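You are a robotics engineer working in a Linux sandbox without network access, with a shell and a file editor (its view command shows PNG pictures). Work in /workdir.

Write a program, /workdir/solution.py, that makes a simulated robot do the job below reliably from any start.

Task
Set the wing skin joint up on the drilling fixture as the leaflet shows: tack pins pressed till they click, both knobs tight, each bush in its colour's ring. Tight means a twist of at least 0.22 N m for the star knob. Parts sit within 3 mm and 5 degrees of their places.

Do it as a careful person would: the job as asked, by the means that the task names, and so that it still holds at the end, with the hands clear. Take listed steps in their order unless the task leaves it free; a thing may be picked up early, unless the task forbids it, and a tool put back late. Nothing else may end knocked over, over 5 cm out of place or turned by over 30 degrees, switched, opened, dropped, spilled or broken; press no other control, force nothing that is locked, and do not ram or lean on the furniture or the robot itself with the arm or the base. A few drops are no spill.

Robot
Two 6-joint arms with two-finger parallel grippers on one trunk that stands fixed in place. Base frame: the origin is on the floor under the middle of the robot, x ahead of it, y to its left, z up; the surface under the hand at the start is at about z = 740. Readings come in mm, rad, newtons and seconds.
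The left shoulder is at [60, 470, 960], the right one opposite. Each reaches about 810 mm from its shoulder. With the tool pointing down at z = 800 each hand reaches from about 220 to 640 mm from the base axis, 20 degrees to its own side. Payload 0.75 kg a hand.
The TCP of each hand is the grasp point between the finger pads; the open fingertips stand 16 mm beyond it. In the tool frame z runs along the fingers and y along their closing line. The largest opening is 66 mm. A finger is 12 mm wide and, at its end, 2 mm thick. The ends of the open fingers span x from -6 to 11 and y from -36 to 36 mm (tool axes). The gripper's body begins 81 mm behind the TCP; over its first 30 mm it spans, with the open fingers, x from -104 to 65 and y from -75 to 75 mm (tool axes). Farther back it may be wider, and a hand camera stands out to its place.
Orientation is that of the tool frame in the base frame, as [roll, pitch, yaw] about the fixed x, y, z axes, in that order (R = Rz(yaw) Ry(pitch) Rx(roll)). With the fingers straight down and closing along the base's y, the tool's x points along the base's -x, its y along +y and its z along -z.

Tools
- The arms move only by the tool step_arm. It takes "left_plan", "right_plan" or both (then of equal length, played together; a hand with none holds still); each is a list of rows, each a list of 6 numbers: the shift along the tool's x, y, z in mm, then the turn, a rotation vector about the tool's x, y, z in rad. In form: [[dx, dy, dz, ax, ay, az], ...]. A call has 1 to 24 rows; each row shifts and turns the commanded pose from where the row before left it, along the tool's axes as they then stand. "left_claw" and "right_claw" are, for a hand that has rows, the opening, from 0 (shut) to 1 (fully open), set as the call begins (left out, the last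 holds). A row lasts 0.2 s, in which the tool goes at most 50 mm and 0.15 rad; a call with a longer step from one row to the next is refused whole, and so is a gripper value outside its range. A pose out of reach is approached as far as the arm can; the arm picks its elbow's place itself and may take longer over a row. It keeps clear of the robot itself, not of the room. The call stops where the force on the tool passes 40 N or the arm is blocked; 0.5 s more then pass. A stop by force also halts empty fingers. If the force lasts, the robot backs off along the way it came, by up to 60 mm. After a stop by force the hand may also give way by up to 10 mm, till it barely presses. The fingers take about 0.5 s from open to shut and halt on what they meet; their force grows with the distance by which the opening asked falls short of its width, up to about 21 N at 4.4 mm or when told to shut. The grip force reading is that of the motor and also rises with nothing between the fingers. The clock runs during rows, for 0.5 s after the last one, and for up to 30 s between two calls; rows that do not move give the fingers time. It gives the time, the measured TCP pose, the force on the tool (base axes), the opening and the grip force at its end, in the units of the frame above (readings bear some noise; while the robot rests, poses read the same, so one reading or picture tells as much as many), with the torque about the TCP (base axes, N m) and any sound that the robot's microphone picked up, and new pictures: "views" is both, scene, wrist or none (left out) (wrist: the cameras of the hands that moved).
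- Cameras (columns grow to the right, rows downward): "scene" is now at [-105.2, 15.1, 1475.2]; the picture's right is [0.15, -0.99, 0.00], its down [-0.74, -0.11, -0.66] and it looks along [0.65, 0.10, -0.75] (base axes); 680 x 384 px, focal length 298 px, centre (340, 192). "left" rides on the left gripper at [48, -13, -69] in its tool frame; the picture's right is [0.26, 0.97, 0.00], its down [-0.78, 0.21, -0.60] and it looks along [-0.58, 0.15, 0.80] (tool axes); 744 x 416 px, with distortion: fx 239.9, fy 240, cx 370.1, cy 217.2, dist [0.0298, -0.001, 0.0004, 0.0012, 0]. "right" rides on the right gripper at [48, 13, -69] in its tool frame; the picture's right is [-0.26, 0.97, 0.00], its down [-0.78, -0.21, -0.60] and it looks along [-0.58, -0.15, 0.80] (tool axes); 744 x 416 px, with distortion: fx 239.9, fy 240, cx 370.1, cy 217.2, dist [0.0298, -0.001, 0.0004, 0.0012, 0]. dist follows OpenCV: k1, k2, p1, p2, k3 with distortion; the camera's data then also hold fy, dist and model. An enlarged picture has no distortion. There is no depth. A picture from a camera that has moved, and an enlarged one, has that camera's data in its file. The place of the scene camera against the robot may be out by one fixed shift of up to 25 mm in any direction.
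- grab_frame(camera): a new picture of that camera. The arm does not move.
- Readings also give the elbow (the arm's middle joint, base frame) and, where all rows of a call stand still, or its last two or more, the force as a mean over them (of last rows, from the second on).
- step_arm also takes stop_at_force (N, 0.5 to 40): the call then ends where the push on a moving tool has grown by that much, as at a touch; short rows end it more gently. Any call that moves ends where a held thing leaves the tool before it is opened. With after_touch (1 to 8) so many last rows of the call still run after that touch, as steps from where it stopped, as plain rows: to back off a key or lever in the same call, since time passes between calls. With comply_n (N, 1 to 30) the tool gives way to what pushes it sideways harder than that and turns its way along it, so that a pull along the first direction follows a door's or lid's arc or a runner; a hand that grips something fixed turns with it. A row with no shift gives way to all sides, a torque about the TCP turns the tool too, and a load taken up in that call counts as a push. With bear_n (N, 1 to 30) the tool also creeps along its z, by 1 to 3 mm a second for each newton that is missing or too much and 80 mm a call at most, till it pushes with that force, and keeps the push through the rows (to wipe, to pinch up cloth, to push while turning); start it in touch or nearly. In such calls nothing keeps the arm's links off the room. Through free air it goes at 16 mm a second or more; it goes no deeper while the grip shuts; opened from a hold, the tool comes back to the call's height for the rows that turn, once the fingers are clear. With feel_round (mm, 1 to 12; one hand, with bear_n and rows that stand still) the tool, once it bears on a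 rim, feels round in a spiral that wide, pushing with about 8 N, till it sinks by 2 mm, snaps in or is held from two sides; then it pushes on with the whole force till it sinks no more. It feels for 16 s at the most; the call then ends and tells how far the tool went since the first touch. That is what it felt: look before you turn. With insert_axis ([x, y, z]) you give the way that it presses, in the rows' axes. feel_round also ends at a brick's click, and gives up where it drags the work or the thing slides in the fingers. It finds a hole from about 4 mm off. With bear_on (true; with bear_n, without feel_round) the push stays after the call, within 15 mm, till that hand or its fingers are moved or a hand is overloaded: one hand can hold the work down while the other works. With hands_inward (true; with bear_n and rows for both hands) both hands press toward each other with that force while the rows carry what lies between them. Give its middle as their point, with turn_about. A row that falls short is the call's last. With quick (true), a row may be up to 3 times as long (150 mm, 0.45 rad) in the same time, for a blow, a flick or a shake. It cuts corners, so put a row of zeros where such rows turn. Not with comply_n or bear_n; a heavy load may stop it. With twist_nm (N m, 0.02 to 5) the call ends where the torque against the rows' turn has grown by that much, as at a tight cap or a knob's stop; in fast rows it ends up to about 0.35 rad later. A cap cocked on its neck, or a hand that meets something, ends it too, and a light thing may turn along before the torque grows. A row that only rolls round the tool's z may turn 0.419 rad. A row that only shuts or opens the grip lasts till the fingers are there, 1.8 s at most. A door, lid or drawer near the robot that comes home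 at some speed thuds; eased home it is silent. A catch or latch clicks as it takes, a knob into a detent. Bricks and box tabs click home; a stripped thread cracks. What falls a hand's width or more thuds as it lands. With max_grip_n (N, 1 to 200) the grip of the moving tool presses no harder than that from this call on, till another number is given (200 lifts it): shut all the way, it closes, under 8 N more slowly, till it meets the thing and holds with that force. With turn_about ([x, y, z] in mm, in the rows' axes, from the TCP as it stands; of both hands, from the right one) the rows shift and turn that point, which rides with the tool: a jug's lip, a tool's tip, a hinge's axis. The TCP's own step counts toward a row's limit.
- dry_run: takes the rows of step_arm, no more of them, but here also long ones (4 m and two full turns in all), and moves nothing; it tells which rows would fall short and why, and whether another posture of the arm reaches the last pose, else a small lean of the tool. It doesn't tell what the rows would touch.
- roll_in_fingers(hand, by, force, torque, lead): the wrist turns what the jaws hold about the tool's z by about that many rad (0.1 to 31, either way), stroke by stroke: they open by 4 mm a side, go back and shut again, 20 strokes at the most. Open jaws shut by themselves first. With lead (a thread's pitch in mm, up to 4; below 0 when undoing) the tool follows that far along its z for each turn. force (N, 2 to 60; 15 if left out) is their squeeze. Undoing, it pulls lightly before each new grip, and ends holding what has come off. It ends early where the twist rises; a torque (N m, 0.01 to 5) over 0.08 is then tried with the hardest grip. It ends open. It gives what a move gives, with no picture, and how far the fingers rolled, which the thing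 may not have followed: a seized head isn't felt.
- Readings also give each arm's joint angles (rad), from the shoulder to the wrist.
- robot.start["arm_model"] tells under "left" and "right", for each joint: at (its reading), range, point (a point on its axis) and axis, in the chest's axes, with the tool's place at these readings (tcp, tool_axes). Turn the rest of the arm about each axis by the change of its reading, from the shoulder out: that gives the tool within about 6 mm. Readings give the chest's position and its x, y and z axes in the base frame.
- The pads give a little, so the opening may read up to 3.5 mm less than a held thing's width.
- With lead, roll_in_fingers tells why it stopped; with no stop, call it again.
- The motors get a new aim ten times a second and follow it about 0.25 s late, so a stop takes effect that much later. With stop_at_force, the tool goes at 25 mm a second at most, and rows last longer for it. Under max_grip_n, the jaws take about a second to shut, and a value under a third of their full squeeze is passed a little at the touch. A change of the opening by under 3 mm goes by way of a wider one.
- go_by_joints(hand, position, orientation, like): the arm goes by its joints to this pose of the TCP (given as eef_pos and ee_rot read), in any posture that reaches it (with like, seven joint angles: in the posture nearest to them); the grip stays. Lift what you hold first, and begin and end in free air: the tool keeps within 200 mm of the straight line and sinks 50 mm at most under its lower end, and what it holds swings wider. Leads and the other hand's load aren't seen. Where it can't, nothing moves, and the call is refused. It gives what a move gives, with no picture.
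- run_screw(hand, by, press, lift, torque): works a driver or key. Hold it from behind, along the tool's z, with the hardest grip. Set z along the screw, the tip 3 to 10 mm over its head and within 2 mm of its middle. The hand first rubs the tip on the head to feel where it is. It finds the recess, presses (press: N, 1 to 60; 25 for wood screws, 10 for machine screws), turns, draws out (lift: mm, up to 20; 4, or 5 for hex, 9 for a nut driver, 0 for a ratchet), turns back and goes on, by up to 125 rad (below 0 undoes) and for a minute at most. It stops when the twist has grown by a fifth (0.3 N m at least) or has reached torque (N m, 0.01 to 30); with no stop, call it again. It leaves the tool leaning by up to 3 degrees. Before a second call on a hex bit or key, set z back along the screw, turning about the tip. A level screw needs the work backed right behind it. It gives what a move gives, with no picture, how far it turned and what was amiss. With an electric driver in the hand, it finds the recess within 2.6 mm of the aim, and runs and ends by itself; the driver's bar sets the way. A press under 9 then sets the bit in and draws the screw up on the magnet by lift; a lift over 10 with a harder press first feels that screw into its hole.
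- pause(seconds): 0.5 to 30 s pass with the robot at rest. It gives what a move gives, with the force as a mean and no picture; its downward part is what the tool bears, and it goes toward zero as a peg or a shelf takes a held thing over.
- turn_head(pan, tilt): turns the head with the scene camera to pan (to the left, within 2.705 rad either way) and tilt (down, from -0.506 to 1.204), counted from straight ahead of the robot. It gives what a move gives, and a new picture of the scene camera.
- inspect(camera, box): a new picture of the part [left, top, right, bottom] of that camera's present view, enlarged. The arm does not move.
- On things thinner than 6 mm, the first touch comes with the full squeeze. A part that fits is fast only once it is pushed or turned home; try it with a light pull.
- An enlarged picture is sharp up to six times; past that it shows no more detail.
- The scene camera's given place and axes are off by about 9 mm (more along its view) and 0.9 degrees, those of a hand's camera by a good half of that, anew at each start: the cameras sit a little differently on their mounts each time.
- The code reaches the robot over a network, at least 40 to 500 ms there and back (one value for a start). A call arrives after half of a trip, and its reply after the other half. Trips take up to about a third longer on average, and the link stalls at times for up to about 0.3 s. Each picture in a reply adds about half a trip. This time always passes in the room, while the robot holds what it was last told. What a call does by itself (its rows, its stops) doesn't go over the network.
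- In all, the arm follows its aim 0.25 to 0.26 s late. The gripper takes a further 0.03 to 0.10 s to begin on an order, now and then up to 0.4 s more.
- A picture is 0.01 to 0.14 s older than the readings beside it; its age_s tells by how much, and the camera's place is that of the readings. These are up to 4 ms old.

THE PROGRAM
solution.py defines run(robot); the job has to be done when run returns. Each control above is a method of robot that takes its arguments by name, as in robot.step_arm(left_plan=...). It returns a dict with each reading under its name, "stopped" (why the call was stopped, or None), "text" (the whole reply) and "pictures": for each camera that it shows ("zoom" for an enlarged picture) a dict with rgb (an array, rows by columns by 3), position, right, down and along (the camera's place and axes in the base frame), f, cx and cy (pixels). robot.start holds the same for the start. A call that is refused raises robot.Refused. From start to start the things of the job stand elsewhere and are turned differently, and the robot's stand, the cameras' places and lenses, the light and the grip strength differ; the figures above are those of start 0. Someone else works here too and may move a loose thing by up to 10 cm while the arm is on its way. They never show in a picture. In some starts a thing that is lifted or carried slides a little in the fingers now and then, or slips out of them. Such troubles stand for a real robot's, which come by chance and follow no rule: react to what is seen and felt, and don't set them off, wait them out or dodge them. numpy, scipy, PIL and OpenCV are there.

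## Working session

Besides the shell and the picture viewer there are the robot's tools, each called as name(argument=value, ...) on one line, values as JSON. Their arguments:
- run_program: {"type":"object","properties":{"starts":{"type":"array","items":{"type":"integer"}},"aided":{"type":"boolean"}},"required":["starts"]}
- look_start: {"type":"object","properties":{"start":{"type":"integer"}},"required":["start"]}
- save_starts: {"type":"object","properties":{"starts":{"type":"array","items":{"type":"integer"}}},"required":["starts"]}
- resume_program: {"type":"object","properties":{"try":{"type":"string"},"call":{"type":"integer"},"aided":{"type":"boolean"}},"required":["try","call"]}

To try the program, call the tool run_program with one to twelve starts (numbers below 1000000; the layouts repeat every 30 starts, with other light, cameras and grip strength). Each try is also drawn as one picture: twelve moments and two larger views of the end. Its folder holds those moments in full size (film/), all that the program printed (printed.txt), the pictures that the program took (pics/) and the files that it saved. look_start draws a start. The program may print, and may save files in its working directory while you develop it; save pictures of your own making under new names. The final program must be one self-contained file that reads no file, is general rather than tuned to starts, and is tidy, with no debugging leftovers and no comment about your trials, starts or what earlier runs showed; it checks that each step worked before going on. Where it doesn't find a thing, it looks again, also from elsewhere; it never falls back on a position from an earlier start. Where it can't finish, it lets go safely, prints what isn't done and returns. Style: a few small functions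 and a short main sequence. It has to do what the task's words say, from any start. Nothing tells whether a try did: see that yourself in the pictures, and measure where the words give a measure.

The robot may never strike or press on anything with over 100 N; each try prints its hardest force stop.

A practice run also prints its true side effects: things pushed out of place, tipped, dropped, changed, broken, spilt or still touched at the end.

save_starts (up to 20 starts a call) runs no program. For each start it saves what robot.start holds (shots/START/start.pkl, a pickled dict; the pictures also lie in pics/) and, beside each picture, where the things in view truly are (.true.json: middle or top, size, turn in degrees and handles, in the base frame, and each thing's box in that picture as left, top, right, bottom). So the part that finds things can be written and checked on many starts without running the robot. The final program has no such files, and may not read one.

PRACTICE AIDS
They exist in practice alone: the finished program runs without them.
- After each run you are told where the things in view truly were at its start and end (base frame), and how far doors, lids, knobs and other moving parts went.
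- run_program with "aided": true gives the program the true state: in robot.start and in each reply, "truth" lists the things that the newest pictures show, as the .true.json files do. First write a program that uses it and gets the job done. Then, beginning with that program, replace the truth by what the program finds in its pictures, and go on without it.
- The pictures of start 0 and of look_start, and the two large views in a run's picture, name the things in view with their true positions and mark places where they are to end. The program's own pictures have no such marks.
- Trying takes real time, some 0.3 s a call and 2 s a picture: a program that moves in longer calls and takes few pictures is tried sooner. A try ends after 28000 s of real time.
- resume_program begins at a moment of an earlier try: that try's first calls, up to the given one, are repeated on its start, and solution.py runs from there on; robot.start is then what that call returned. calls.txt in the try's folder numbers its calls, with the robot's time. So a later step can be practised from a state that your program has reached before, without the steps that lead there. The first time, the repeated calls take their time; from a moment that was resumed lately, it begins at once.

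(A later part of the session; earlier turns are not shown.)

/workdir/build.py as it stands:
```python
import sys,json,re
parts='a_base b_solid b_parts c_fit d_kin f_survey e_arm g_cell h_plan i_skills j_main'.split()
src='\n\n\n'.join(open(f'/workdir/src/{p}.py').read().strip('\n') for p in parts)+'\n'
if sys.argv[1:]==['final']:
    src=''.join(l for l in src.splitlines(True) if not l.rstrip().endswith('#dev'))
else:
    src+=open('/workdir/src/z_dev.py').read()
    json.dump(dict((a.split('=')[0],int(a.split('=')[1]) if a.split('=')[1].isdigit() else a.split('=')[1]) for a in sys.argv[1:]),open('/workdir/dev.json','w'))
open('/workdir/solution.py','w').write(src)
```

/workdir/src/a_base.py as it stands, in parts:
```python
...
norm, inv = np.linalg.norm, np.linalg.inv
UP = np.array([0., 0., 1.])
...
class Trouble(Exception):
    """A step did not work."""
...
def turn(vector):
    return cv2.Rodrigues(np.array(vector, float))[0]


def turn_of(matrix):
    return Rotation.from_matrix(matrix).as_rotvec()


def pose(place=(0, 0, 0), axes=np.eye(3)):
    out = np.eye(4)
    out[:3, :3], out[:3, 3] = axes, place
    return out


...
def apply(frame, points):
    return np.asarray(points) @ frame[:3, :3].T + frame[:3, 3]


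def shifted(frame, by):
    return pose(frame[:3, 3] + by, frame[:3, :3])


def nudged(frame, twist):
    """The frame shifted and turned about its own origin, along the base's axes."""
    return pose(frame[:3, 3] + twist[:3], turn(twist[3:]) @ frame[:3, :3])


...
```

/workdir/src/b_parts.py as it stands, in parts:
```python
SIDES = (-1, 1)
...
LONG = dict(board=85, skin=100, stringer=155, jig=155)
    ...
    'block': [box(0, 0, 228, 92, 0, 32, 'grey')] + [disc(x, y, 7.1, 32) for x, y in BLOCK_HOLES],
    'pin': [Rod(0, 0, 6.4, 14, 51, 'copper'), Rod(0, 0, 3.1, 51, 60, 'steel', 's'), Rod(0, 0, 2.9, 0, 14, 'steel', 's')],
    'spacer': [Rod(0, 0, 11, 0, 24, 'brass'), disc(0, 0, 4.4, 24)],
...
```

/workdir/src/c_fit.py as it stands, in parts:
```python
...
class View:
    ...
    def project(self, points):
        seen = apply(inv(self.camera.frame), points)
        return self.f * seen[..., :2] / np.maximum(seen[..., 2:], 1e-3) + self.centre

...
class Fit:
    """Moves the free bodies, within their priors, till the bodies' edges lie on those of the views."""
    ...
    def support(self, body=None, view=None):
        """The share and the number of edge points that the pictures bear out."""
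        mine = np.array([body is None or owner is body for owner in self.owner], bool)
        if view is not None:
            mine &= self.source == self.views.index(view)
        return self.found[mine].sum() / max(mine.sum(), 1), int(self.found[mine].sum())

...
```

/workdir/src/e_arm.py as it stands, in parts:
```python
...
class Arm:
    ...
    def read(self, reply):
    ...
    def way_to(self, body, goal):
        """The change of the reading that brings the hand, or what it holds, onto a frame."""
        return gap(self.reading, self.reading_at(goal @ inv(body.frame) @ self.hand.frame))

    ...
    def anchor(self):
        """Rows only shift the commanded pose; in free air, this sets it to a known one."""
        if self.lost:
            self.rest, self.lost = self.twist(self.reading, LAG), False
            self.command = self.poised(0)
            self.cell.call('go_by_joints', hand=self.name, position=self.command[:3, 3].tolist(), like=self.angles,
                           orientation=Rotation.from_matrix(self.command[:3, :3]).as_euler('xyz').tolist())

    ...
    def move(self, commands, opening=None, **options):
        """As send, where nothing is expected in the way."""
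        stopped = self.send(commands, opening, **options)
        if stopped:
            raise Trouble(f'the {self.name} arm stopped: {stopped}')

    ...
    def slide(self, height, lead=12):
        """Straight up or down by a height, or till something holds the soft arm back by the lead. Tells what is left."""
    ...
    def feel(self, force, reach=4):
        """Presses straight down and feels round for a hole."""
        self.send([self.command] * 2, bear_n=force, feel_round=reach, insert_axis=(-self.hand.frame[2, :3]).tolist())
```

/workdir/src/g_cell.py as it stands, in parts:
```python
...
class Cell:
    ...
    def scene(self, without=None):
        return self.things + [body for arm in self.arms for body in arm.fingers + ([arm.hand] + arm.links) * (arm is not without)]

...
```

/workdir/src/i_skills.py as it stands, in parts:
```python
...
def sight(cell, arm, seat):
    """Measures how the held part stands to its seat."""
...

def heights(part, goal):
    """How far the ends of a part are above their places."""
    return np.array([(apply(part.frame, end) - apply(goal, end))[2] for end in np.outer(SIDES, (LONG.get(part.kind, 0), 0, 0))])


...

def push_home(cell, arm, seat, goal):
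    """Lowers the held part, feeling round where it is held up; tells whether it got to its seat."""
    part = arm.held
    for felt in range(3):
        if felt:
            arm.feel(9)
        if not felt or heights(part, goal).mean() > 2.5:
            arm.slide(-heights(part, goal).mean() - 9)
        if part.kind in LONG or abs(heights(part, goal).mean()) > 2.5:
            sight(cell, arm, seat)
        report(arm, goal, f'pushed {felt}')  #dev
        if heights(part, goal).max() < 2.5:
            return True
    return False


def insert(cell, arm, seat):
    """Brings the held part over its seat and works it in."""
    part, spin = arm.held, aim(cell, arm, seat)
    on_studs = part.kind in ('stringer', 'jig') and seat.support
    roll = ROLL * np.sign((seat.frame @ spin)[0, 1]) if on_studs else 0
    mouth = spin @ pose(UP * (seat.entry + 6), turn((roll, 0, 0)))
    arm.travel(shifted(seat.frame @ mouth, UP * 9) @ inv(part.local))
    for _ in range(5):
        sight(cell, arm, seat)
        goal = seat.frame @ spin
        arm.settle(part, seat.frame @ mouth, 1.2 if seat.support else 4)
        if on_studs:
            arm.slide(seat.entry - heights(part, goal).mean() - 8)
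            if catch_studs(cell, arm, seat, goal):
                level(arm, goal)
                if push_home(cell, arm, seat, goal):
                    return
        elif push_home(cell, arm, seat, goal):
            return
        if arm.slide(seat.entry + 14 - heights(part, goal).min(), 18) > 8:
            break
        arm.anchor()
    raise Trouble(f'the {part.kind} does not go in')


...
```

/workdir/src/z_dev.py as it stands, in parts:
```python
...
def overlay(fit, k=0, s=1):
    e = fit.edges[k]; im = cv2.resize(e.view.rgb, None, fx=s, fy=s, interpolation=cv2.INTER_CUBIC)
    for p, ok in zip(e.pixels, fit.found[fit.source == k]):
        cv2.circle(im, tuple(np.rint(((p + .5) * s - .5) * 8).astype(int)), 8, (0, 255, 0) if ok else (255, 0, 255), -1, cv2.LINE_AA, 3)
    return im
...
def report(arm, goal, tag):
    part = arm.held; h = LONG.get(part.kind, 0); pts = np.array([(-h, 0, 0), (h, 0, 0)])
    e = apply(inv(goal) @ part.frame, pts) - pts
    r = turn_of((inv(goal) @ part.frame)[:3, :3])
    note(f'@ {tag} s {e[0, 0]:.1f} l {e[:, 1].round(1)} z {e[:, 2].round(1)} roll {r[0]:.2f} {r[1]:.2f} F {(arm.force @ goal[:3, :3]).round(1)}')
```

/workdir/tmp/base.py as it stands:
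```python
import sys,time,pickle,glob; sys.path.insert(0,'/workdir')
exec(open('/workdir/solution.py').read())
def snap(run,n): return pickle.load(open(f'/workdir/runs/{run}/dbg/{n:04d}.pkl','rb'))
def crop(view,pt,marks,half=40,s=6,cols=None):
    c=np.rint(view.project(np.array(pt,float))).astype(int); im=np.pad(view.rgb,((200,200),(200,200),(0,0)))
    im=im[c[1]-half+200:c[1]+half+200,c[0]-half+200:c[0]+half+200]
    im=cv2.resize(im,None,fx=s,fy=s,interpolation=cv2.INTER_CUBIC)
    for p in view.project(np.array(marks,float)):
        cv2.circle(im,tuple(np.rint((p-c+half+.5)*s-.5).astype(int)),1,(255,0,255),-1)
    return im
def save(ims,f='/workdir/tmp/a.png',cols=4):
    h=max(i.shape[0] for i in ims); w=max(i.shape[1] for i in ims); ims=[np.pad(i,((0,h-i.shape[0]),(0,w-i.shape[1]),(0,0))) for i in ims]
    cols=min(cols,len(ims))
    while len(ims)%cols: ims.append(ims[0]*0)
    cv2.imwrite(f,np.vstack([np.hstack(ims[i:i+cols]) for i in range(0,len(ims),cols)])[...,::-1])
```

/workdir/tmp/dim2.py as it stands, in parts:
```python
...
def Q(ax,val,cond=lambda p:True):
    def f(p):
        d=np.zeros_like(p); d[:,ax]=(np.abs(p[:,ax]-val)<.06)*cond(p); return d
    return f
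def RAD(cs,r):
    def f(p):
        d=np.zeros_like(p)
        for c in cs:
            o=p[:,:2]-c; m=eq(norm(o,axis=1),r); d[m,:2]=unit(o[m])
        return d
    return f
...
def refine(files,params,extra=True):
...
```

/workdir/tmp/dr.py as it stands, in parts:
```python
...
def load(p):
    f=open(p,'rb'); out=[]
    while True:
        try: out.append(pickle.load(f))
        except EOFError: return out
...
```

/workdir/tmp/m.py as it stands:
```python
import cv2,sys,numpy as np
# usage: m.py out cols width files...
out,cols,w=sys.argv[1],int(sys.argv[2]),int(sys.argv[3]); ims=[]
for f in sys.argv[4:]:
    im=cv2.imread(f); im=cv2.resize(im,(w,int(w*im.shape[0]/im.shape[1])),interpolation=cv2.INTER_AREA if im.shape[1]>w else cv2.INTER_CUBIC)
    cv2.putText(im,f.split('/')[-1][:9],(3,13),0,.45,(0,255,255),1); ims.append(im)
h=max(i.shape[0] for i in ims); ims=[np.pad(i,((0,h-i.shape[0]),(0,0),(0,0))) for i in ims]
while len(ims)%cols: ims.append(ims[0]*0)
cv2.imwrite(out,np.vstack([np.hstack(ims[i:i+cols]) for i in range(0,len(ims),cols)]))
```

```bash
cd /workdir && grep -E '@|text|pick' runs/022_start3/out.txt | cut -c1-160; tail -3 runs/022_start3/printed.txt
```

```text
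 126    349    10 pick width 3.7 miss [ 3.14  -2.141  2.158 -0.004 -0.009  0.001]
 133    366    22 @ #### 0 s 0.3 l [-0.8  0.2] z [60.4 63.1] roll -0.31 -0.01 F [-2.6 -3.9 -0.6]
 138    385    33    text: the left tool went since the first touch: [0.3, -0.2, -9.8]
 140    385    36 @ felt s -0.9 l [-1.5 -2.3] z [41.2 40.2] roll -0.29 0.00 F [2.5 3.7 0.4]
 142    390    39 @ ok True left 0.7
 152    421    60 @ #### 1 s 1.7 l [1.9 1.5] z [60.3 63.2] roll -0.32 -0.01 F [-5.2 -5.  -2.3]
 156    445    75    text: the left tool went since the first touch: [1.0, -0.2, -2.6]
 158    445    78 @ felt s -0.9 l [-1.6 -2.4] z [50.6 49.5] roll -0.33 0.00 F [-5.8 -3.6  7.2]
 160    450    81 @ ok True left 15.0
 169    477   100 @ #### 2 s 0.8 l [0.5 0.4] z [63.  65.7] roll -0.32 -0.01 F [-5.  -6.3 -0.7]
 173    496   112    text: the left tool went since the first touch: [0.8, -1.6, -6.0]
 175    496   115 @ felt s -0.9 l [-1.8 -2.3] z [45.2 46. ] roll -0.30 -0.00 F [-4.7 -5.1  3.2]
 177    502   118 @ ok True left -2.4
 184    521   131 @ #### 3 s 0.4 l [-1.3 -0.9] z [59.6 62.2] roll -0.31 -0.01 F [-3.1 -2.2  1.1]
 188    544   145    text: the left tool went since the first touch: [-0.4, 1.6, -2.4]
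 190    544   148 @ felt s -0.4 l [-1.4 -2.6] z [48.9 47.2] roll -0.32 0.01 F [-8.3 -4.9  9.7]
 191    547   150 @ ok True left 21.0
 202    583   172 @ #### 4 s 3.5 l [-1.5 -1.9] z [60.8 63.1] roll -0.32 -0.01 F [ 6.2 -3.2  4.4]
 204    602   183    text: the left tool went since the first touch: [-10.1, -3.6, -10.1]
 206    602   186 @ felt s -0.9 l [-1.7 14.6] z [46.9 50.6] roll -0.33 -0.02 F [-4.3 -5.   5.8]
 210    611   190 @ ok True left 1.8
 216    626   201 @ #### 5 s -0.3 l [ 1.1 -0.4] z [59.9 62.6] roll -0.31 -0.01 F [-0.6 -0.8  2.8]
 218    644   212    text: the left tool went since the first touch: [0.5, -1.9, -6.1]
 220    644   215 @ felt s -0.9 l [-1.6 -2.2] z [41.4 46.9] roll -0.31 -0.02 F [ 1.9  1.1 -0.2]
 221    647   216 @ ok True left 26.1
 227    662   227 @ #### 6 s -0.1 l [2.1 1.7] z [59.7 63.1] roll -0.31 -0.01 F [-0.5 -2.2  1.4]
 230    675   235    text: the left tool went since the first touch: [0.7, -1.7, -3.5]
 232    675   238 @ felt s -0.8 l [-1.5 -2.1] z [41.1 48.1] roll -0.30 -0.02 F [-1.1 -0.1  0.6]
 234    681   240 @ ok True left 3.7
 245    716   263 @ #### 7 s -0.2 l [2.5 2. ] z [61.5 62.7] roll -0.31 -0.00 F [-4.8 -1.4 -0.4]
 248    738   276    text: the left tool went since the first touch: [0.4, -0.3, -7.2]
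 250    738   279 @ felt s 0.2 l [-1.8 -2. ] z [40.9 41. ] roll -0.30 -0.00 F [-2.   1.3  9.6]
 251    741   281 @ ok True left 28.7
 262    776   304 @ #### 8 s 3.0 l [-3.8 -1.3] z [60.3 62.4] roll -0.32 -0.01 F [10.4 -2.6  5.9]
 264    788   311    text: the left tool went since the first touch: [-2.5, -2.3, -7.1]
 266    788   314 @ felt s -1.0 l [-1.6 -2.1] z [50.8 46.6] roll -0.32 0.01 F [2.3 2.5 1.1]
 269    796   318 @ ok True left 0.8
 276    815   331 @ #### 9 s 1.4 l [0.1 1. ] z [59.1 61.7] roll -0.31 -0.01 F [-1.1 -3.3  0.7]
 280    838   344    text: the left tool went since the first touch: [1.2, -0.7, -4.6]
 282    838   347 @ felt s -0.9 l [-1.8 -2. ] z [50.5 50. ] roll -0.34 0.00 F [ 0.4  3.6 10.4]
 283    841   348 @ ok True left 18.6
```

```bash
cd /workdir && python - <<'E'
p='/workdir/src/i_skills.py'; s=open(p).read()
a=s.index("def heights("); b=s.index("def push_home(")
s=s[:a]+'''def misses(part, goal):
    """How far the two ends of a part are from their places."""
    ends = np.outer(SIDES, (LONG.get(part.kind, 0), 0, 0))
    return apply(part.frame, ends) - apply(goal, ends)


def heights(part, goal):
    return misses(part, goal)[:, 2]


def catch_studs(cell, arm, seat, goal):
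    """Rolled about its length, a bar wedges on a stud's tip, so its other end still bears while that feels for its stud."""
    arm.slide(seat.entry - heights(arm.held, goal).mean() - 8)
    for _ in range(3):
        arm.feel(8, 3)
        sight(cell, arm, seat)
        report(arm, goal, 'felt')  #dev
        if np.abs(misses(arm.held, goal)[:, :2]).max() > 5 or np.ptp(heights(arm.held, goal)) > 16:
            break
        if heights(arm.held, goal).max() < seat.entry - 3.2:
            return True
    return False


def level(arm, goal, lift):
    """Takes the roll out of a held bar."""
    for share in (1 / 3, 1 / 2, 1):
        roll = turn_of((inv(goal) @ arm.held.frame)[:3, :3]) * (share, 0, 0)
        way = arm.way_to(arm.held, shifted(arm.held.frame @ pose(axes=turn(-roll)), UP * lift))
        arm.move([nudged(arm.command, way * (k + 1) / 6) for k in range(6)])


'''+s[b:]
a=s.index("        if on_studs:\n"); b=s.index("        arm.anchor()\n    raise Trouble(f'the {part.kind} does not go in')")
s=s[:a]+'''        caught = not on_studs or catch_studs(cell, arm, seat, goal)
        if on_studs:
            level(arm, goal, -3 if caught else 8)
        if caught and push_home(cell, arm, seat, goal):
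            return
        if arm.slide(max(seat.entry + 14 - heights(part, goal).min(), 8), 24) > 8:
            break
'''+s[b:]
open(p,'w').write(s)
E
python build.py resume=/workdir/runs/014_start3/state0119_16.pkl left=11 && python -c "import solution"
```

```text
(no output)
```

resume_program(try="014_start3", call=119)

```text
start 3: the program crashed; ended at 772 s after 199 calls; force stops 1, the hardest at 44 N; side effects: dj tack1 is still touched; picture: runs/023_start3/film.png
truly, at the start (base frame, mm): backing board middle [316.0, 325.0, 748.0], turned -87.0 degrees; skin panel middle [525.0, 303.0, 752.0], turned 154.0 degrees; skin panel middle [595.0, 546.0, 752.0], turned 1.0 degrees; primed splice stringer middle [312.0, 43.0, 752.0], turned -85.0 degrees; drill jig bar middle [466.0, -216.0, 746.0], turned 0.0 degrees; blue slip bush middle [575.0, -476.0, 761.0], turned -38.0 degrees; blue slip bush middle [369.0, -277.0, 761.0], turned -102.0 degrees; yellow slip bush middle [685.0, -168.0, 761.0], turned -92.0 degrees; yellow slip bush middle [708.0, -374.0, 761.0], turned 111.0 degrees; white slip bush middle [284.0, -359.0, 761.0], turned 116.0 degrees; white slip bush middle [590.0, -156.0, 761.0], turned 28.0 degrees; brass spacer middle [403.0, -69.0, 752.0], turned -118.0 degrees; brass spacer middle [282.0, -277.0, 752.0], turned 67.0 degrees; copper tack pin middle [423.0, -320.0, 784.0], turned -90.0 degrees; copper tack pin middle [423.0, -370.0, 784.0], turned -90.0 degrees; copper tack pin middle [469.0, -320.0, 784.0], turned -90.0 degrees
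truly, at the end (base frame, mm): backing board middle [499.0, 40.0, 760.0], turned -90.0 degrees; skin panel middle [462.0, 41.0, 780.0], turned 90.0 degrees; skin panel middle [538.0, 40.0, 780.0], turned -90.0 degrees; primed splice stringer middle [501.0, 41.0, 784.0], turned -90.0 degrees; drill jig bar middle [466.0, -216.0, 746.0], turned 0.0 degrees; blue slip bush middle [575.0, -476.0, 761.0], turned -38.0 degrees; blue slip bush middle [369.0, -277.0, 761.0], turned -102.0 degrees; yellow slip bush middle [685.0, -168.0, 761.0], turned -92.0 degrees; yellow slip bush middle [708.0, -374.0, 761.0], turned 111.0 degrees; white slip bush middle [284.0, -359.0, 761.0], turned 116.0 degrees; white slip bush middle [590.0, -156.0, 761.0], turned 28.0 degrees; brass spacer middle [403.0, -69.0, 752.0], turned -118.0 degrees; brass spacer middle [282.0, -277.0, 752.0], turned 67.0 degrees; copper tack pin middle [521.0, 140.0, 788.0], turned -72.0 degrees; copper tack pin middle [482.0, -58.0, 793.0], turned -84.0 degrees; copper tack pin middle [479.0, 140.0, 793.0], turned 36.0 degrees
Traceback (most recent call last):
  File "solution.py", line 1308, in run
    cell.placed.append(fill(cell, cell.todo[0]))
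                       ~~~~^^^^^^^^^^^^^^^^^^^^
  File "solution.py", line 1284, in fill
    carry(cell, part, seat, way)
    ~~~~~^^^^^^^^^^^^^^^^^^^^^^^
  File "solution.py", line 1249, in carry
    press(cell, arm, seat)
    ~~~~~^^^^^^^^^^^^^^^^^
  File "solution.py", line 1233, in press
    arm.move([shifted(arm.command, -UP * z) for z in (2, 4, 6, 8, 8)])
    ~~~~~~~~^^^^^^^^^^^^^^^^^^^^^^^^^^^^^^^^^^^^^^^^^^^^^^^^^^^^^^^^^^
  File "solution.py", line 794, in move
    raise Trouble(f'the {self.name} arm stopped: {stopped}')
sol.Trouble: the right arm stopped: stopped in row 4 (right hand): the force on the tool passed its limit at 44 N (the readings are from after the stop); the commanded pose is now the measured one
```

```bash
cd /workdir && grep -v settle runs/023_start3/out.txt | cut -c1-160 | head -90; tail -3 runs/023_start3/printed.txt
```

```text
 119      0     1 ==== stringer [305.  46. 740.] -> [492.  42. 772.] cost 2.1 ('left', np.float64(25.0), 20)
 122    339     5 look stringer 0.67/182 |x| 2.0
 126    347     9 pick width 3.8 miss [ 1.802  0.17   0.177 -0.006 -0.006  0.001]
 132    358    19 look stringer 0.89/499 fixture 0.84/197 skin 0.98/384 skin 1.00/87 |x| 3.9
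 132    358    19 in hand [-0.605 -0.019  0.446  0.004 -0.001 -0.002] hand [ 1.744 -0.246 -0.914 -0.002  0.013  0.   ]
 136    370    27    stopped: stopped in row 2 (left hand): it sank and bears again, or is held from two sides; the commanded pose is now th
 136    370    27    text: the left tool went since the first touch: [0.4, 0.1, -6.2]
 138    370    30 look stringer 0.88/466 fixture 0.79/147 skin 0.96/372 skin 0.92/66 |x| 2.1
 138    370    30 in hand [-0.175 -0.202 -0.695  0.016  0.006 -0.004] hand [ 0.383  0.109 -0.196 -0.     0.004 -0.001]
 138    370    30 @ felt s -1.0 l [-1.8 -2.2] z [49.8 49.3] roll -0.30 0.00 F [1.5 1.9 1.9]
 150    391    48 look stringer 0.92/560 fixture 0.76/330 skin 0.95/421 skin 0.95/211 |x| 1.6
 150    391    48 in hand [-0.037 -0.161  0.138  0.009 -0.006 -0.002] hand [ 0.193 -0.012  0.426  0.     0.001 -0.002]
 150    391    48 @ pushed 0 s -0.6 l [-1.2 -2. ] z [-0.  -0.7] roll -0.00 0.00 F [4.9 5.5 8.7]
 154    398    54 look stringer 0.89/157 fixture 0.92/11 skin 0.93/110 skin 0.99/121 |x| 1.6
 154    398    54 released stringer off [ 1.462 -0.65  -0.577 -0.005  0.004 -0.001]
 154    398    58 direct inf stop-over 1.4
 154    398    58 ==== pin [ 415. -318.  754.] -> [395. -67. 750.] cost 0.2 ('right', np.float64(1.0), 28.8)
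 160    420    68 look pin 0.92/113 |x| 1.3
 165    432    74 pick width 11.8 miss [ 0.75   1.56   0.237 -0.     0.014 -0.004]
 171    443    83 look pin 0.62/121 fixture 0.80/282 skin 0.85/186 stringer 0.95/148 |x| 3.9
 171    443    83 in hand [ 0.725 -0.131 -1.523 -0.    -0.004  0.   ] hand [-0.251  0.755 -0.966 -0.003 -0.004 -0.001]
 180    460    98 look pin 0.51/68 fixture 0.77/173 skin 0.97/138 stringer 0.62/38 |x| 2.8
 180    460    98 in hand [ 2.524 -0.474  0.001  0.016  0.032 -0.001] hand [-0.104  0.185 -0.144  0.    -0.003  0.   ]
 180    460    98 @ pushed 0 s 1.3 l [-0.1 -0.1] z [-7.9 -7.9] roll -0.02 -0.01 F [-1.  -0.3 13.4]
 185    468   104 look pin 0.65/91 fixture 0.66/122 skin 0.67/60 stringer 0.84/16 |x| 2.3
 185    468   104 released pin off [ 1.683  0.183 -0.976 -0.013 -0.019  0.   ]
 185    468   104 ==== pin [395. -67. 750.] -> [514. 142. 762.] cost 1.3 ('left', np.float64(25.0), 28.8)
 190    488   115 look pin 0.69/122 |x| 1.4
 195    500   121 pick width 11.5 miss [ 1.347  1.042  0.071 -0.008 -0.01   0.006]
 201    511   131 look pin 0.75/126 fixture 0.90/199 skin 0.98/191 skin 0.92/255 stringer 0.80/555 |x| 2.8
 201    511   131 in hand [-0.578 -0.029  0.444 -0.004  0.003  0.001] hand [-0.997  0.003  0.72   0.004 -0.005 -0.001]
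 206    518   140 look pin 0.80/129 fixture 0.85/212 skin 0.95/253 skin 0.95/237 stringer 0.81/513 |x| 1.7
 206    518   140 in hand [ 1.385  0.498 -0.273 -0.011  0.005  0.006] hand [ 0.393 -0.083 -0.084  0.002  0.001  0.   ]
 206    518   140 @ pushed 0 s 1.0 l [-1.9 -1.9] z [6.2 6.2] roll 0.00 -0.03 F [-0.8  1.2 10.8]
 207    528   151    stopped: stopped in row 2 (left hand): it sank and bears again, or is held from two sides; the commanded pose is now th
 207    528   151    text: the left tool went since the first touch: [-2.6, 2.8, -5.5] / heard: snap
 207    528   151 @ pushed 1 s -0.0 l [0.7 0.7] z [0.6 0.6] roll -0.01 -0.04 F [ 2.9 -3.7  1. ]
 208    530   153 press [-1.23  0.8  -0.75] lead [-1.2 -2.6 -2.3] F [-4.   2.8  6.8]
 209    532   154 press [-3.35  3.5  -0.09] lead [-2.6 -0.4 -9.6] F [-3.8  2.8 11.1]
 210    534   156 press [-5.06  5.31  2.3 ] lead [ -3.9   1.  -15.2] F [-10.1   6.1  16.2]
 211    535   159 press [-5.33  6.13 12.82] lead [ -3.8   2.1 -12.8] F [-5.1  2.8 12.2]
 212    537   161 press [-5.99  6.98 15.8 ] lead [ -4.3   2.8 -17.8] F [-8.5  5.8 17.3]
 213    539   164 press [-7.85  8.33 17.66] lead [ -5.7   3.8 -23.9] F [-14.    9.2  23.8]
 215    539   167 look pin 0.15/12 fixture 0.76/154 skin 0.95/263 skin 0.90/236 stringer 0.86/473 |x| 2.0
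 215    539   167    devlook miss [-8.5  9.2 18.3] [ 45.  89. -15.] in hand [-0.439 -0.114  0.755 -0.002 -0.016  0.   ]
 220    547   175 look pin 0.74/111 fixture 0.73/32 skin 0.90/182 stringer 0.97/281 |x| 2.6
 220    547   175 released pin off [ 0.891 -0.194 -0.247 -0.015  0.001 -0.   ]
 220    547   177 ==== pin [ 461. -318.  754.] -> [472. 142. 762.] cost 11.1 ('right', np.float64(55.0), 28.8)
 226    570   189 look pin 0.92/61 |x| 1.2
 232    586   199 pick width 11.6 miss [ 0.691  1.79  -1.099  0.001 -0.004 -0.003]
 238    601   212 look pin 0.67/87 fixture 0.81/387 skin 0.93/127 skin 0.89/75 stringer 0.98/360 pin 0.70/54 |x| 3.4
 238    601   212 in hand [-1.059 -0.455  0.793  0.006 -0.049 -0.009] hand [ 1.619 -0.145  1.618  0.006  0.004  0.007]
 243    616   224 @ pushed 0 s 0.4 l [-4.2 -4.2] z [1.9 1.9] roll -0.03 -0.01 F [-2.3  2.1  7.4]
 244    618   226 press [-5.77 -5.16 -1.14] lead [ 4.1 -3.4 -5.3] F [ -6.5 -14.1  13.2]
 245    620   229 press [-7.53 -6.67 -0.41] lead [  2.7  -4.5 -12.4] F [-2.4 -5.6 13.5]
 246    621   231 press [-8.2  -7.53  6.8 ] lead [  2.1  -5.3 -13.2] F [-2.6 -8.2 12.8]
 247    623   233 press [-9.08 -8.24  8.69] lead [  1.6  -5.6 -19.1] F [ 4.5  9.  10.3]
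 248    624   234    text: right hand out of reach, approached as far as the arm can: row 1 (row 1: joint 2 at its end (1 is at the shoulder); short by 3.0 mm a
 248    624   234 press [-9.15 -8.3   8.68] lead [  1.6  -5.6 -27. ] F [ 3.9  7.9 11.2]
 249    625   236    text: right hand out of reach, approached as far as the arm can: row 3 (row 3: joint 2 at its end (1 is at the shoulder); short by 3.0 mm a
 249    625   236 press [-9.25 -8.34  9.09] lead [  1.7  -5.6 -34.6] F [ 4.4  9.6 11.1]
 251    625   240 look pin 0.51/42 fixture 0.84/359 skin 0.86/151 skin 0.96/78 stringer 0.88/288 |x| 3.9
 251    625   240    devlook miss [-5.2 -4.1  8.5] [  4.  25. -14.] in hand [ 2.344 -1.127 -5.18   0.013  0.06  -0.023]
 255    632   247 look pin 0.92/65 fixture 1.00/66 skin 0.94/88 stringer 0.98/124 pin 0.71/39 |x| 2.1
 255    632   247 released pin off [ 0.707  0.21   0.145 -0.009  0.005 -0.   ]
 255    632   248 ==== pin [ 461. -368.  754.] -> [513. -58. 762.] cost 1.2 ('right', np.float64(20.0), 28.8)
 258    642   253 look pin 0.92/113 |x| 1.4
 264    659   260 pick width 11.7 miss [ 0.842  0.46   0.784 -0.008 -0.001  0.006]
 270    670   270 look pin 0.58/74 fixture 0.83/257 skin 0.97/123 skin 0.92/219 stringer 0.95/675 |x| 2.5
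 270    670   270 in hand [-0.742  0.387 -0.442 -0.012 -0.008  0.003] hand [-0.891  0.266  0.277 -0.003 -0.001  0.001]
 277    686   282 look pin 0.79/79 fixture 0.83/216 skin 0.95/253 skin 0.89/178 stringer 0.91/553 |x| 3.1
 277    686   282 in hand [-0.982 -0.687 -2.316  0.018 -0.022 -0.007] hand [-0.108  0.213 -0.626 -0.002  0.    -0.002]
 277    686   282 @ pushed 0 s 2.7 l [2. 2.] z [4.7 4.7] roll 0.02 -0.03 F [2.  3.4 7.1]
 278    695   288    stopped: stopped in row 2 (right hand): it sank and bears again, or is held from two sides; the commanded pose is now t
 278    695   288    text: the right tool went since the first touch: [-2.0, -1.6, -6.9] / heard: snap
 278    695   288 @ pushed 1 s 1.7 l [1.2 1.2] z [-2.4 -2.4] roll 0.04 -0.05 F [ 1.5  0.9 -0.4]
 279    697   289 press [-2.41 -2.02  2.58] lead [  7.6   0.7 -10.8] F [-1.5 -0.8  5.3]
 280    699   291 press [-4.53 -3.99  2.75] lead [  6.   -1.  -18.4] F [-2.8 -1.9 10.3]
 281    701   293 press [-5.95 -5.44  4.29] lead [  4.9  -2.3 -24.8] F [-11.8 -10.   14.8]
 282    702   295 press [-8.19 -7.69 10.68] lead [  3.2  -4.3 -26.3] F [-4.6 -4.1 12.3]
 283    704   297 press [-8.92 -8.08 14.84] lead [  2.6  -4.6 -30.1] F [-6.1 -6.  17.6]
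 284    706   299 press [-9.34 -8.36 14.93] lead [  2.3  -5.  -38. ] F [-13.  -13.3  24. ]
 286    706   303 look pin 0.38/23 fixture 0.84/133 skin 0.96/261 skin 0.94/175 stringer 0.85/451 |x| 2.5
 286    706   303    devlook miss [-9.4 -8.8 15.2] [-79. 103.  -9.] in hand [-0.343  0.173  0.032 -0.001 -0.02   0.001]
 291    714   310 look pin 0.62/69 fixture 0.83/49 skin 0.96/154 stringer 0.99/155 |x| 4.0
 291    714   310 released pin off [ 0.872  0.104 -1.15  -0.     0.007  0.   ]
 291    714   311 ==== pin [ 415. -368.  754.] -> [471. -58. 762.] cost 0.6 ('right', np.float64(10.0), 28.8)
 295    724   316 look pin 0.88/117 |x| 0.7
 300    736   321 pick width 11.9 miss [ 0.608  0.582  1.329 -0.013  0.003  0.006]
 306    749   332 look pin 0.43/65 fixture 0.79/441 skin 0.84/311 skin 0.90/129 stringer 0.94/593 pin 0.62/10 |x| 2.3
  File "solution.py", line 794, in move
    raise Trouble(f'the {self.name} arm stopped: {stopped}')
sol.Trouble: the right arm stopped: stopped in row 4 (right hand): the force on the tool passed its limit at 44 N (the readings are from after the stop); the commanded pose is now the measured one
```

```bash
cd /workdir && python tmp/m.py tmp/a.png 1 1488 runs/023_start3/dbg/{0171,0201,0220}.jpg
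```

```text
(no output)
```

View /workdir/tmp/a.png

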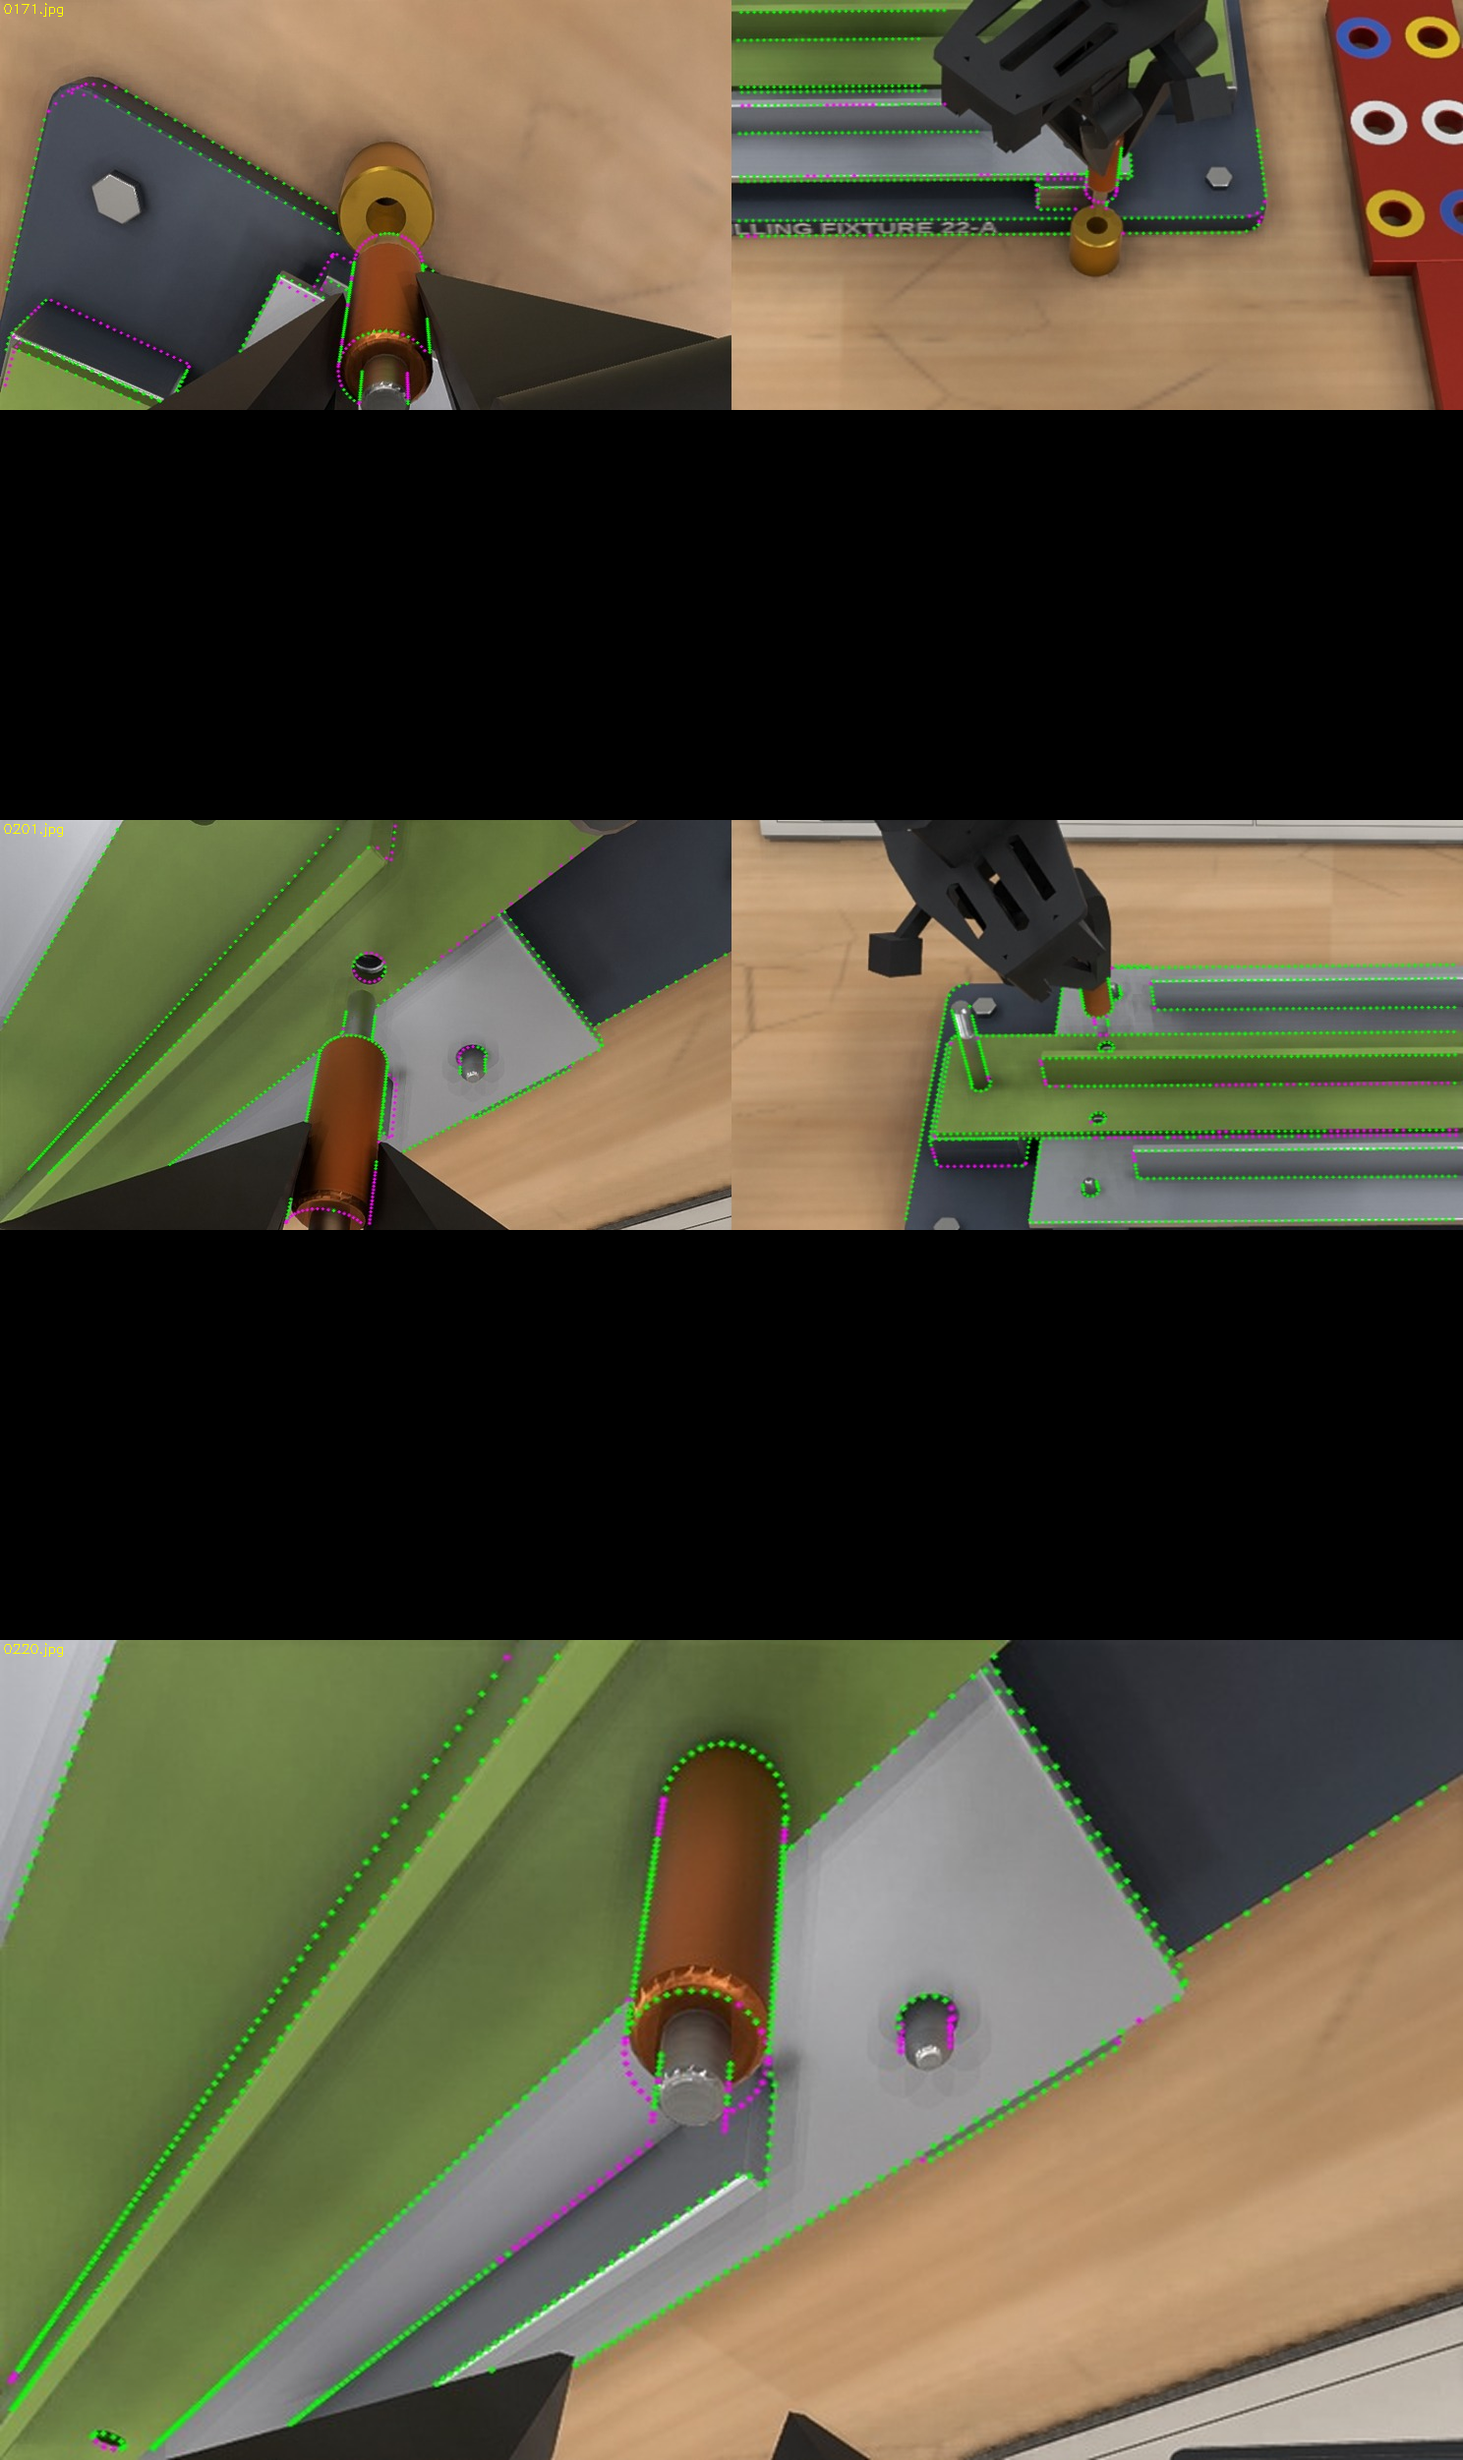

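```bash
cd /workdir && cat tmp/dim2.py; cat shots/3/pics/*scene*.true.json 2>/dev/null | python -c "
import json,sys
d=json.load(sys.stdin)
d=d if isinstance(d,list) else d.get('things',d)
seen=set()
for t in d:
    if t['name'] not in seen: seen.add(t['name']); print({k:v for k,v in t.items() if k not in ('box',)})
"
```

```text
exec(open('/workdir/tmp/base.py').read())
def eq(a,b): return np.abs(np.abs(a)-b)<.06
def P(ax,val,cond=lambda p:True):
    def f(p):
        d=np.zeros_like(p); d[:,ax]=eq(p[:,ax],val)*cond(p)*(np.sign(p[:,ax]) if ax<2 else 1); return d
    return f
def Q(ax,val,cond=lambda p:True):
    def f(p):
        d=np.zeros_like(p); d[:,ax]=(np.abs(p[:,ax]-val)<.06)*cond(p); return d
    return f
def RAD(cs,r):
    def f(p):
        d=np.zeros_like(p)
        for c in cs:
            o=p[:,:2]-c; m=eq(norm(o,axis=1),r); d[m,:2]=unit(o[m])
        return d
    return f
def snap_placed(cell):
    F=cell.things[0]
    for b in cell.placed:
        if b.kind in('skin','board'):
            l=inv(F.frame)@b.frame; b.frame=F.frame@flat(0,38*np.sign(l[1,3])*(b.kind=='skin'),28 if b.kind=='skin' else 12,np.round(yaw_of(l)/np.pi)*np.pi)
def refine(files,params,extra=True):
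    n=len(params)+2*extra; H=np.eye(n)*.25; g=np.zeros(n)
    for f in files:
        cell,views,bodies,free=pickle.load(open(f,'rb')); snap_placed(cell)
        fit=Fit(views,bodies,cell.scene(),free)
        edges,slopes,weight=fit.linearise(6)
        q,off=peaks(np.concatenate([e.strength(7) for e in edges])); t=q*np.exp(-.5*(off/2.2)**2); k=t.argmax(1); r=np.arange(len(k)); w=t[r,k]*weight; y=off[r,k]
        cols=[]
        for e in edges:
            m=np.zeros((len(e.points),len(params),3))
            for b in set(e.owner):
                i=e.owner==b; p=apply(inv(b.frame),e.points[i])
                for j,(kind,name,fn) in enumerate(params):
                    if kind==b.kind: m[i,j]=fn(p)@b.frame[:3,:3].T
            c=(e.view.flow(e.points,m)*e.normal[:,None]).sum(2)
            if extra:
                z=((e.pixels-e.view.centre)*e.normal).sum(1)*.01; head=e.view.camera is cell.eye
                c=np.c_[c,z*(not head),z*head]
            cols.append(c)
        C=np.concatenate(cols); A=inv(slopes.T*w@slopes+np.eye(slopes.shape[1])); B=C.T*w@slopes
        H+=C.T*w@C-B@A@B.T; g+=C.T*w@y-B@A@(slopes.T*w@y-fit.x)
    x=np.linalg.solve(H,g); sd=np.sqrt(np.diag(inv(H)))
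    print('; '.join(f'{k} {nm} {v:+.2f}±{s:.2f}' for (k,nm,_),v,s in zip(params+[('f','hand%',0),('f','head%',0)],x,sd)))
{'name': 'backing board', 'centre': [316.0, 325.0, 748.0], 'size': [169.0, 50.0, 16.0], 'yaw': -87.0, 'tilt': 0, 'foot_top_z': [740.0, 756.0]}
{'name': 'skin panel', 'centre': [525.0, 303.0, 752.0], 'size': [250.0, 75.0, 24.0], 'yaw': 154.0, 'tilt': 0, 'foot_top_z': [740.0, 764.0]}
{'name': 'primed splice stringer', 'centre': [312.0, 43.0, 752.0], 'size': [344.0, 58.0, 24.0], 'yaw': -85.0, 'tilt': 0, 'foot_top_z': [740.0, 764.0]}
{'name': 'drill jig bar', 'centre': [466.0, -216.0, 746.0], 'size': [344.0, 58.0, 12.0], 'yaw': 0.0, 'tilt': 0, 'foot_top_z': [740.0, 752.0]}
{'name': 'blue slip bush', 'centre': [575.0, -476.0, 761.0], 'size': [20.0, 20.0, 42.0], 'yaw': -38.0, 'tilt': 0, 'foot_top_z': [740.0, 782.0]}
{'name': 'yellow slip bush', 'centre': [685.0, -168.0, 761.0], 'size': [20.0, 20.0, 42.0], 'yaw': -92.0, 'tilt': 0, 'foot_top_z': [740.0, 782.0]}
{'name': 'white slip bush', 'centre': [284.0, -359.0, 761.0], 'size': [20.0, 20.0, 42.0], 'yaw': 116.0, 'tilt': 0, 'foot_top_z': [740.0, 782.0]}
{'name': 'brass spacer', 'centre': [403.0, -69.0, 752.0], 'size': [22.0, 22.0, 24.0], 'yaw': -118.0, 'tilt': 0, 'foot_top_z': [740.0, 764.0]}
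{'name': 'copper tack pin', 'centre': [423.0, -320.0, 784.0], 'size': [13.0, 13.0, 60.0], 'yaw': -90.0, 'tilt': 0, 'foot_top_z': [754.0, 814.0]}
```

```bash
cd /workdir && export OMP_NUM_THREADS=1 OPENBLAS_NUM_THREADS=1 && python - <<'E'
import pickle
f=open('/workdir/runs/023_start3/log.pkl','rb')
while True:
    try: name,kw,rep,n=pickle.load(f)
    except EOFError: break
    if n==207: print({k:v for k,v in rep.items() if 'left_' not in k and 'right_' not in k and k!='text'}); print(rep['text'][-420:])
E
sed -i "s/'pin': \[Rod(0, 0, 6.4, 14, 51, 'copper'), Rod(0, 0, 3.1, 51, 60, 'steel', 's'), Rod(0, 0, 2.9, 0, 14, 'steel', 's')\]/'pin': [Rod(0, 0, 6.4, 18, 51, 'copper'), Rod(0, 0, 3.1, 51, 60, 'steel', 's'), Rod(0, 0, 2.9, 0, 18, 'steel', 's')]/" src/b_parts.py && python build.py && cat > tmp/t.py <<'E'
exec(open('/workdir/tmp/dim2.py').read())
R='/workdir/runs/023_start3/dbg/'
params=[('pin','r',RAD([(0,0)],6.4)),('pin','low',Q(2,18,lambda p:norm(p[:,:2],axis=1)>5)),('pin','top',Q(2,51,lambda p:norm(p[:,:2],axis=1)>5)),('pin','plunger',RAD([(0,0)],3.1)),('pin','tip',RAD([(0,0)],2.9))]
refine([R+f'{n:04d}.pkl' for n in (160,226,258,295)],params,False)
refine([R+f'{n:04d}.pkl' for n in (171,201,238,270,306)],params,False)
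ims=[]
for n in (160,258,171,201,270,306):
    cell,views,bodies,free=snap('023_start3',n)
    fit=Fit(views,bodies,cell.scene(),free); p=bodies[0]; print(n,fit.support(p))
    c=np.rint(views[0].project(apply(p.frame,(0,0,33)))).astype(int); im=np.pad(overlay(fit),((200,200),(200,200),(0,0)))
    ims.append(im[c[1]+60:c[1]+380,c[0]+100:c[0]+300])
save(ims,cols=6)
E
python tmp/t.py
```

```text
{'stopped': 'stopped in row 2 (left hand): it sank and bears again, or is held from two sides; the commanded pose is now the measured one', 'time_s': 528.4, "left joints allow a turn about the tool's z of": [2.269, -3.665], 'the left tool went since the first touch': [-2.6, 2.8, -5.5], 'chest position': [-0.2, 0.0, 959.8], 'chest axes': [[1.0, 0.0, 0.0001], [0.0, 1.0, 0.0], [-0.0001, 0.0, 1.0]], 'head pan, tilt': [0.0, 0.878], 'heard': 'snap', 'stopped in row 2 (left hand)': 'it sank and bears again, or is held from two sides; the commanded pose is now the measured one'}
: [55.2, -469.8, 1264.1]
left joints allow a turn about the tool's z of: [2.269, -3.665]
the left tool went since the first touch: [-2.6, 2.8, -5.5]
chest position: [-0.2, 0.0, 959.8]
chest axes: [[1.0, 0.0, 0.0001], [0.0, 1.0, 0.0], [-0.0001, 0.0, 1.0]]
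head pan, tilt: [0.0, 0.878]
heard: snap
stopped in row 2 (left hand): it sank and bears again, or is held from two sides; the commanded pose is now the measured one
pin r -0.07±0.06; pin low +1.28±1.19; pin top +1.01±0.94; pin plunger +0.01±0.05; pin tip +0.00±2.00
pin r -0.06±0.02; pin low -0.58±0.23; pin top -0.18±0.17; pin plunger -0.01±0.07; pin tip -0.13±0.05
160 (np.float64(0.9014084507042254), 128)
258 (np.float64(0.9300699300699301), 133)
171 (np.float64(0.7771739130434783), 143)
201 (np.float64(0.6201117318435754), 111)
270 (np.float64(0.7368421052631579), 98)
306 (np.float64(0.6291390728476821), 95)
```

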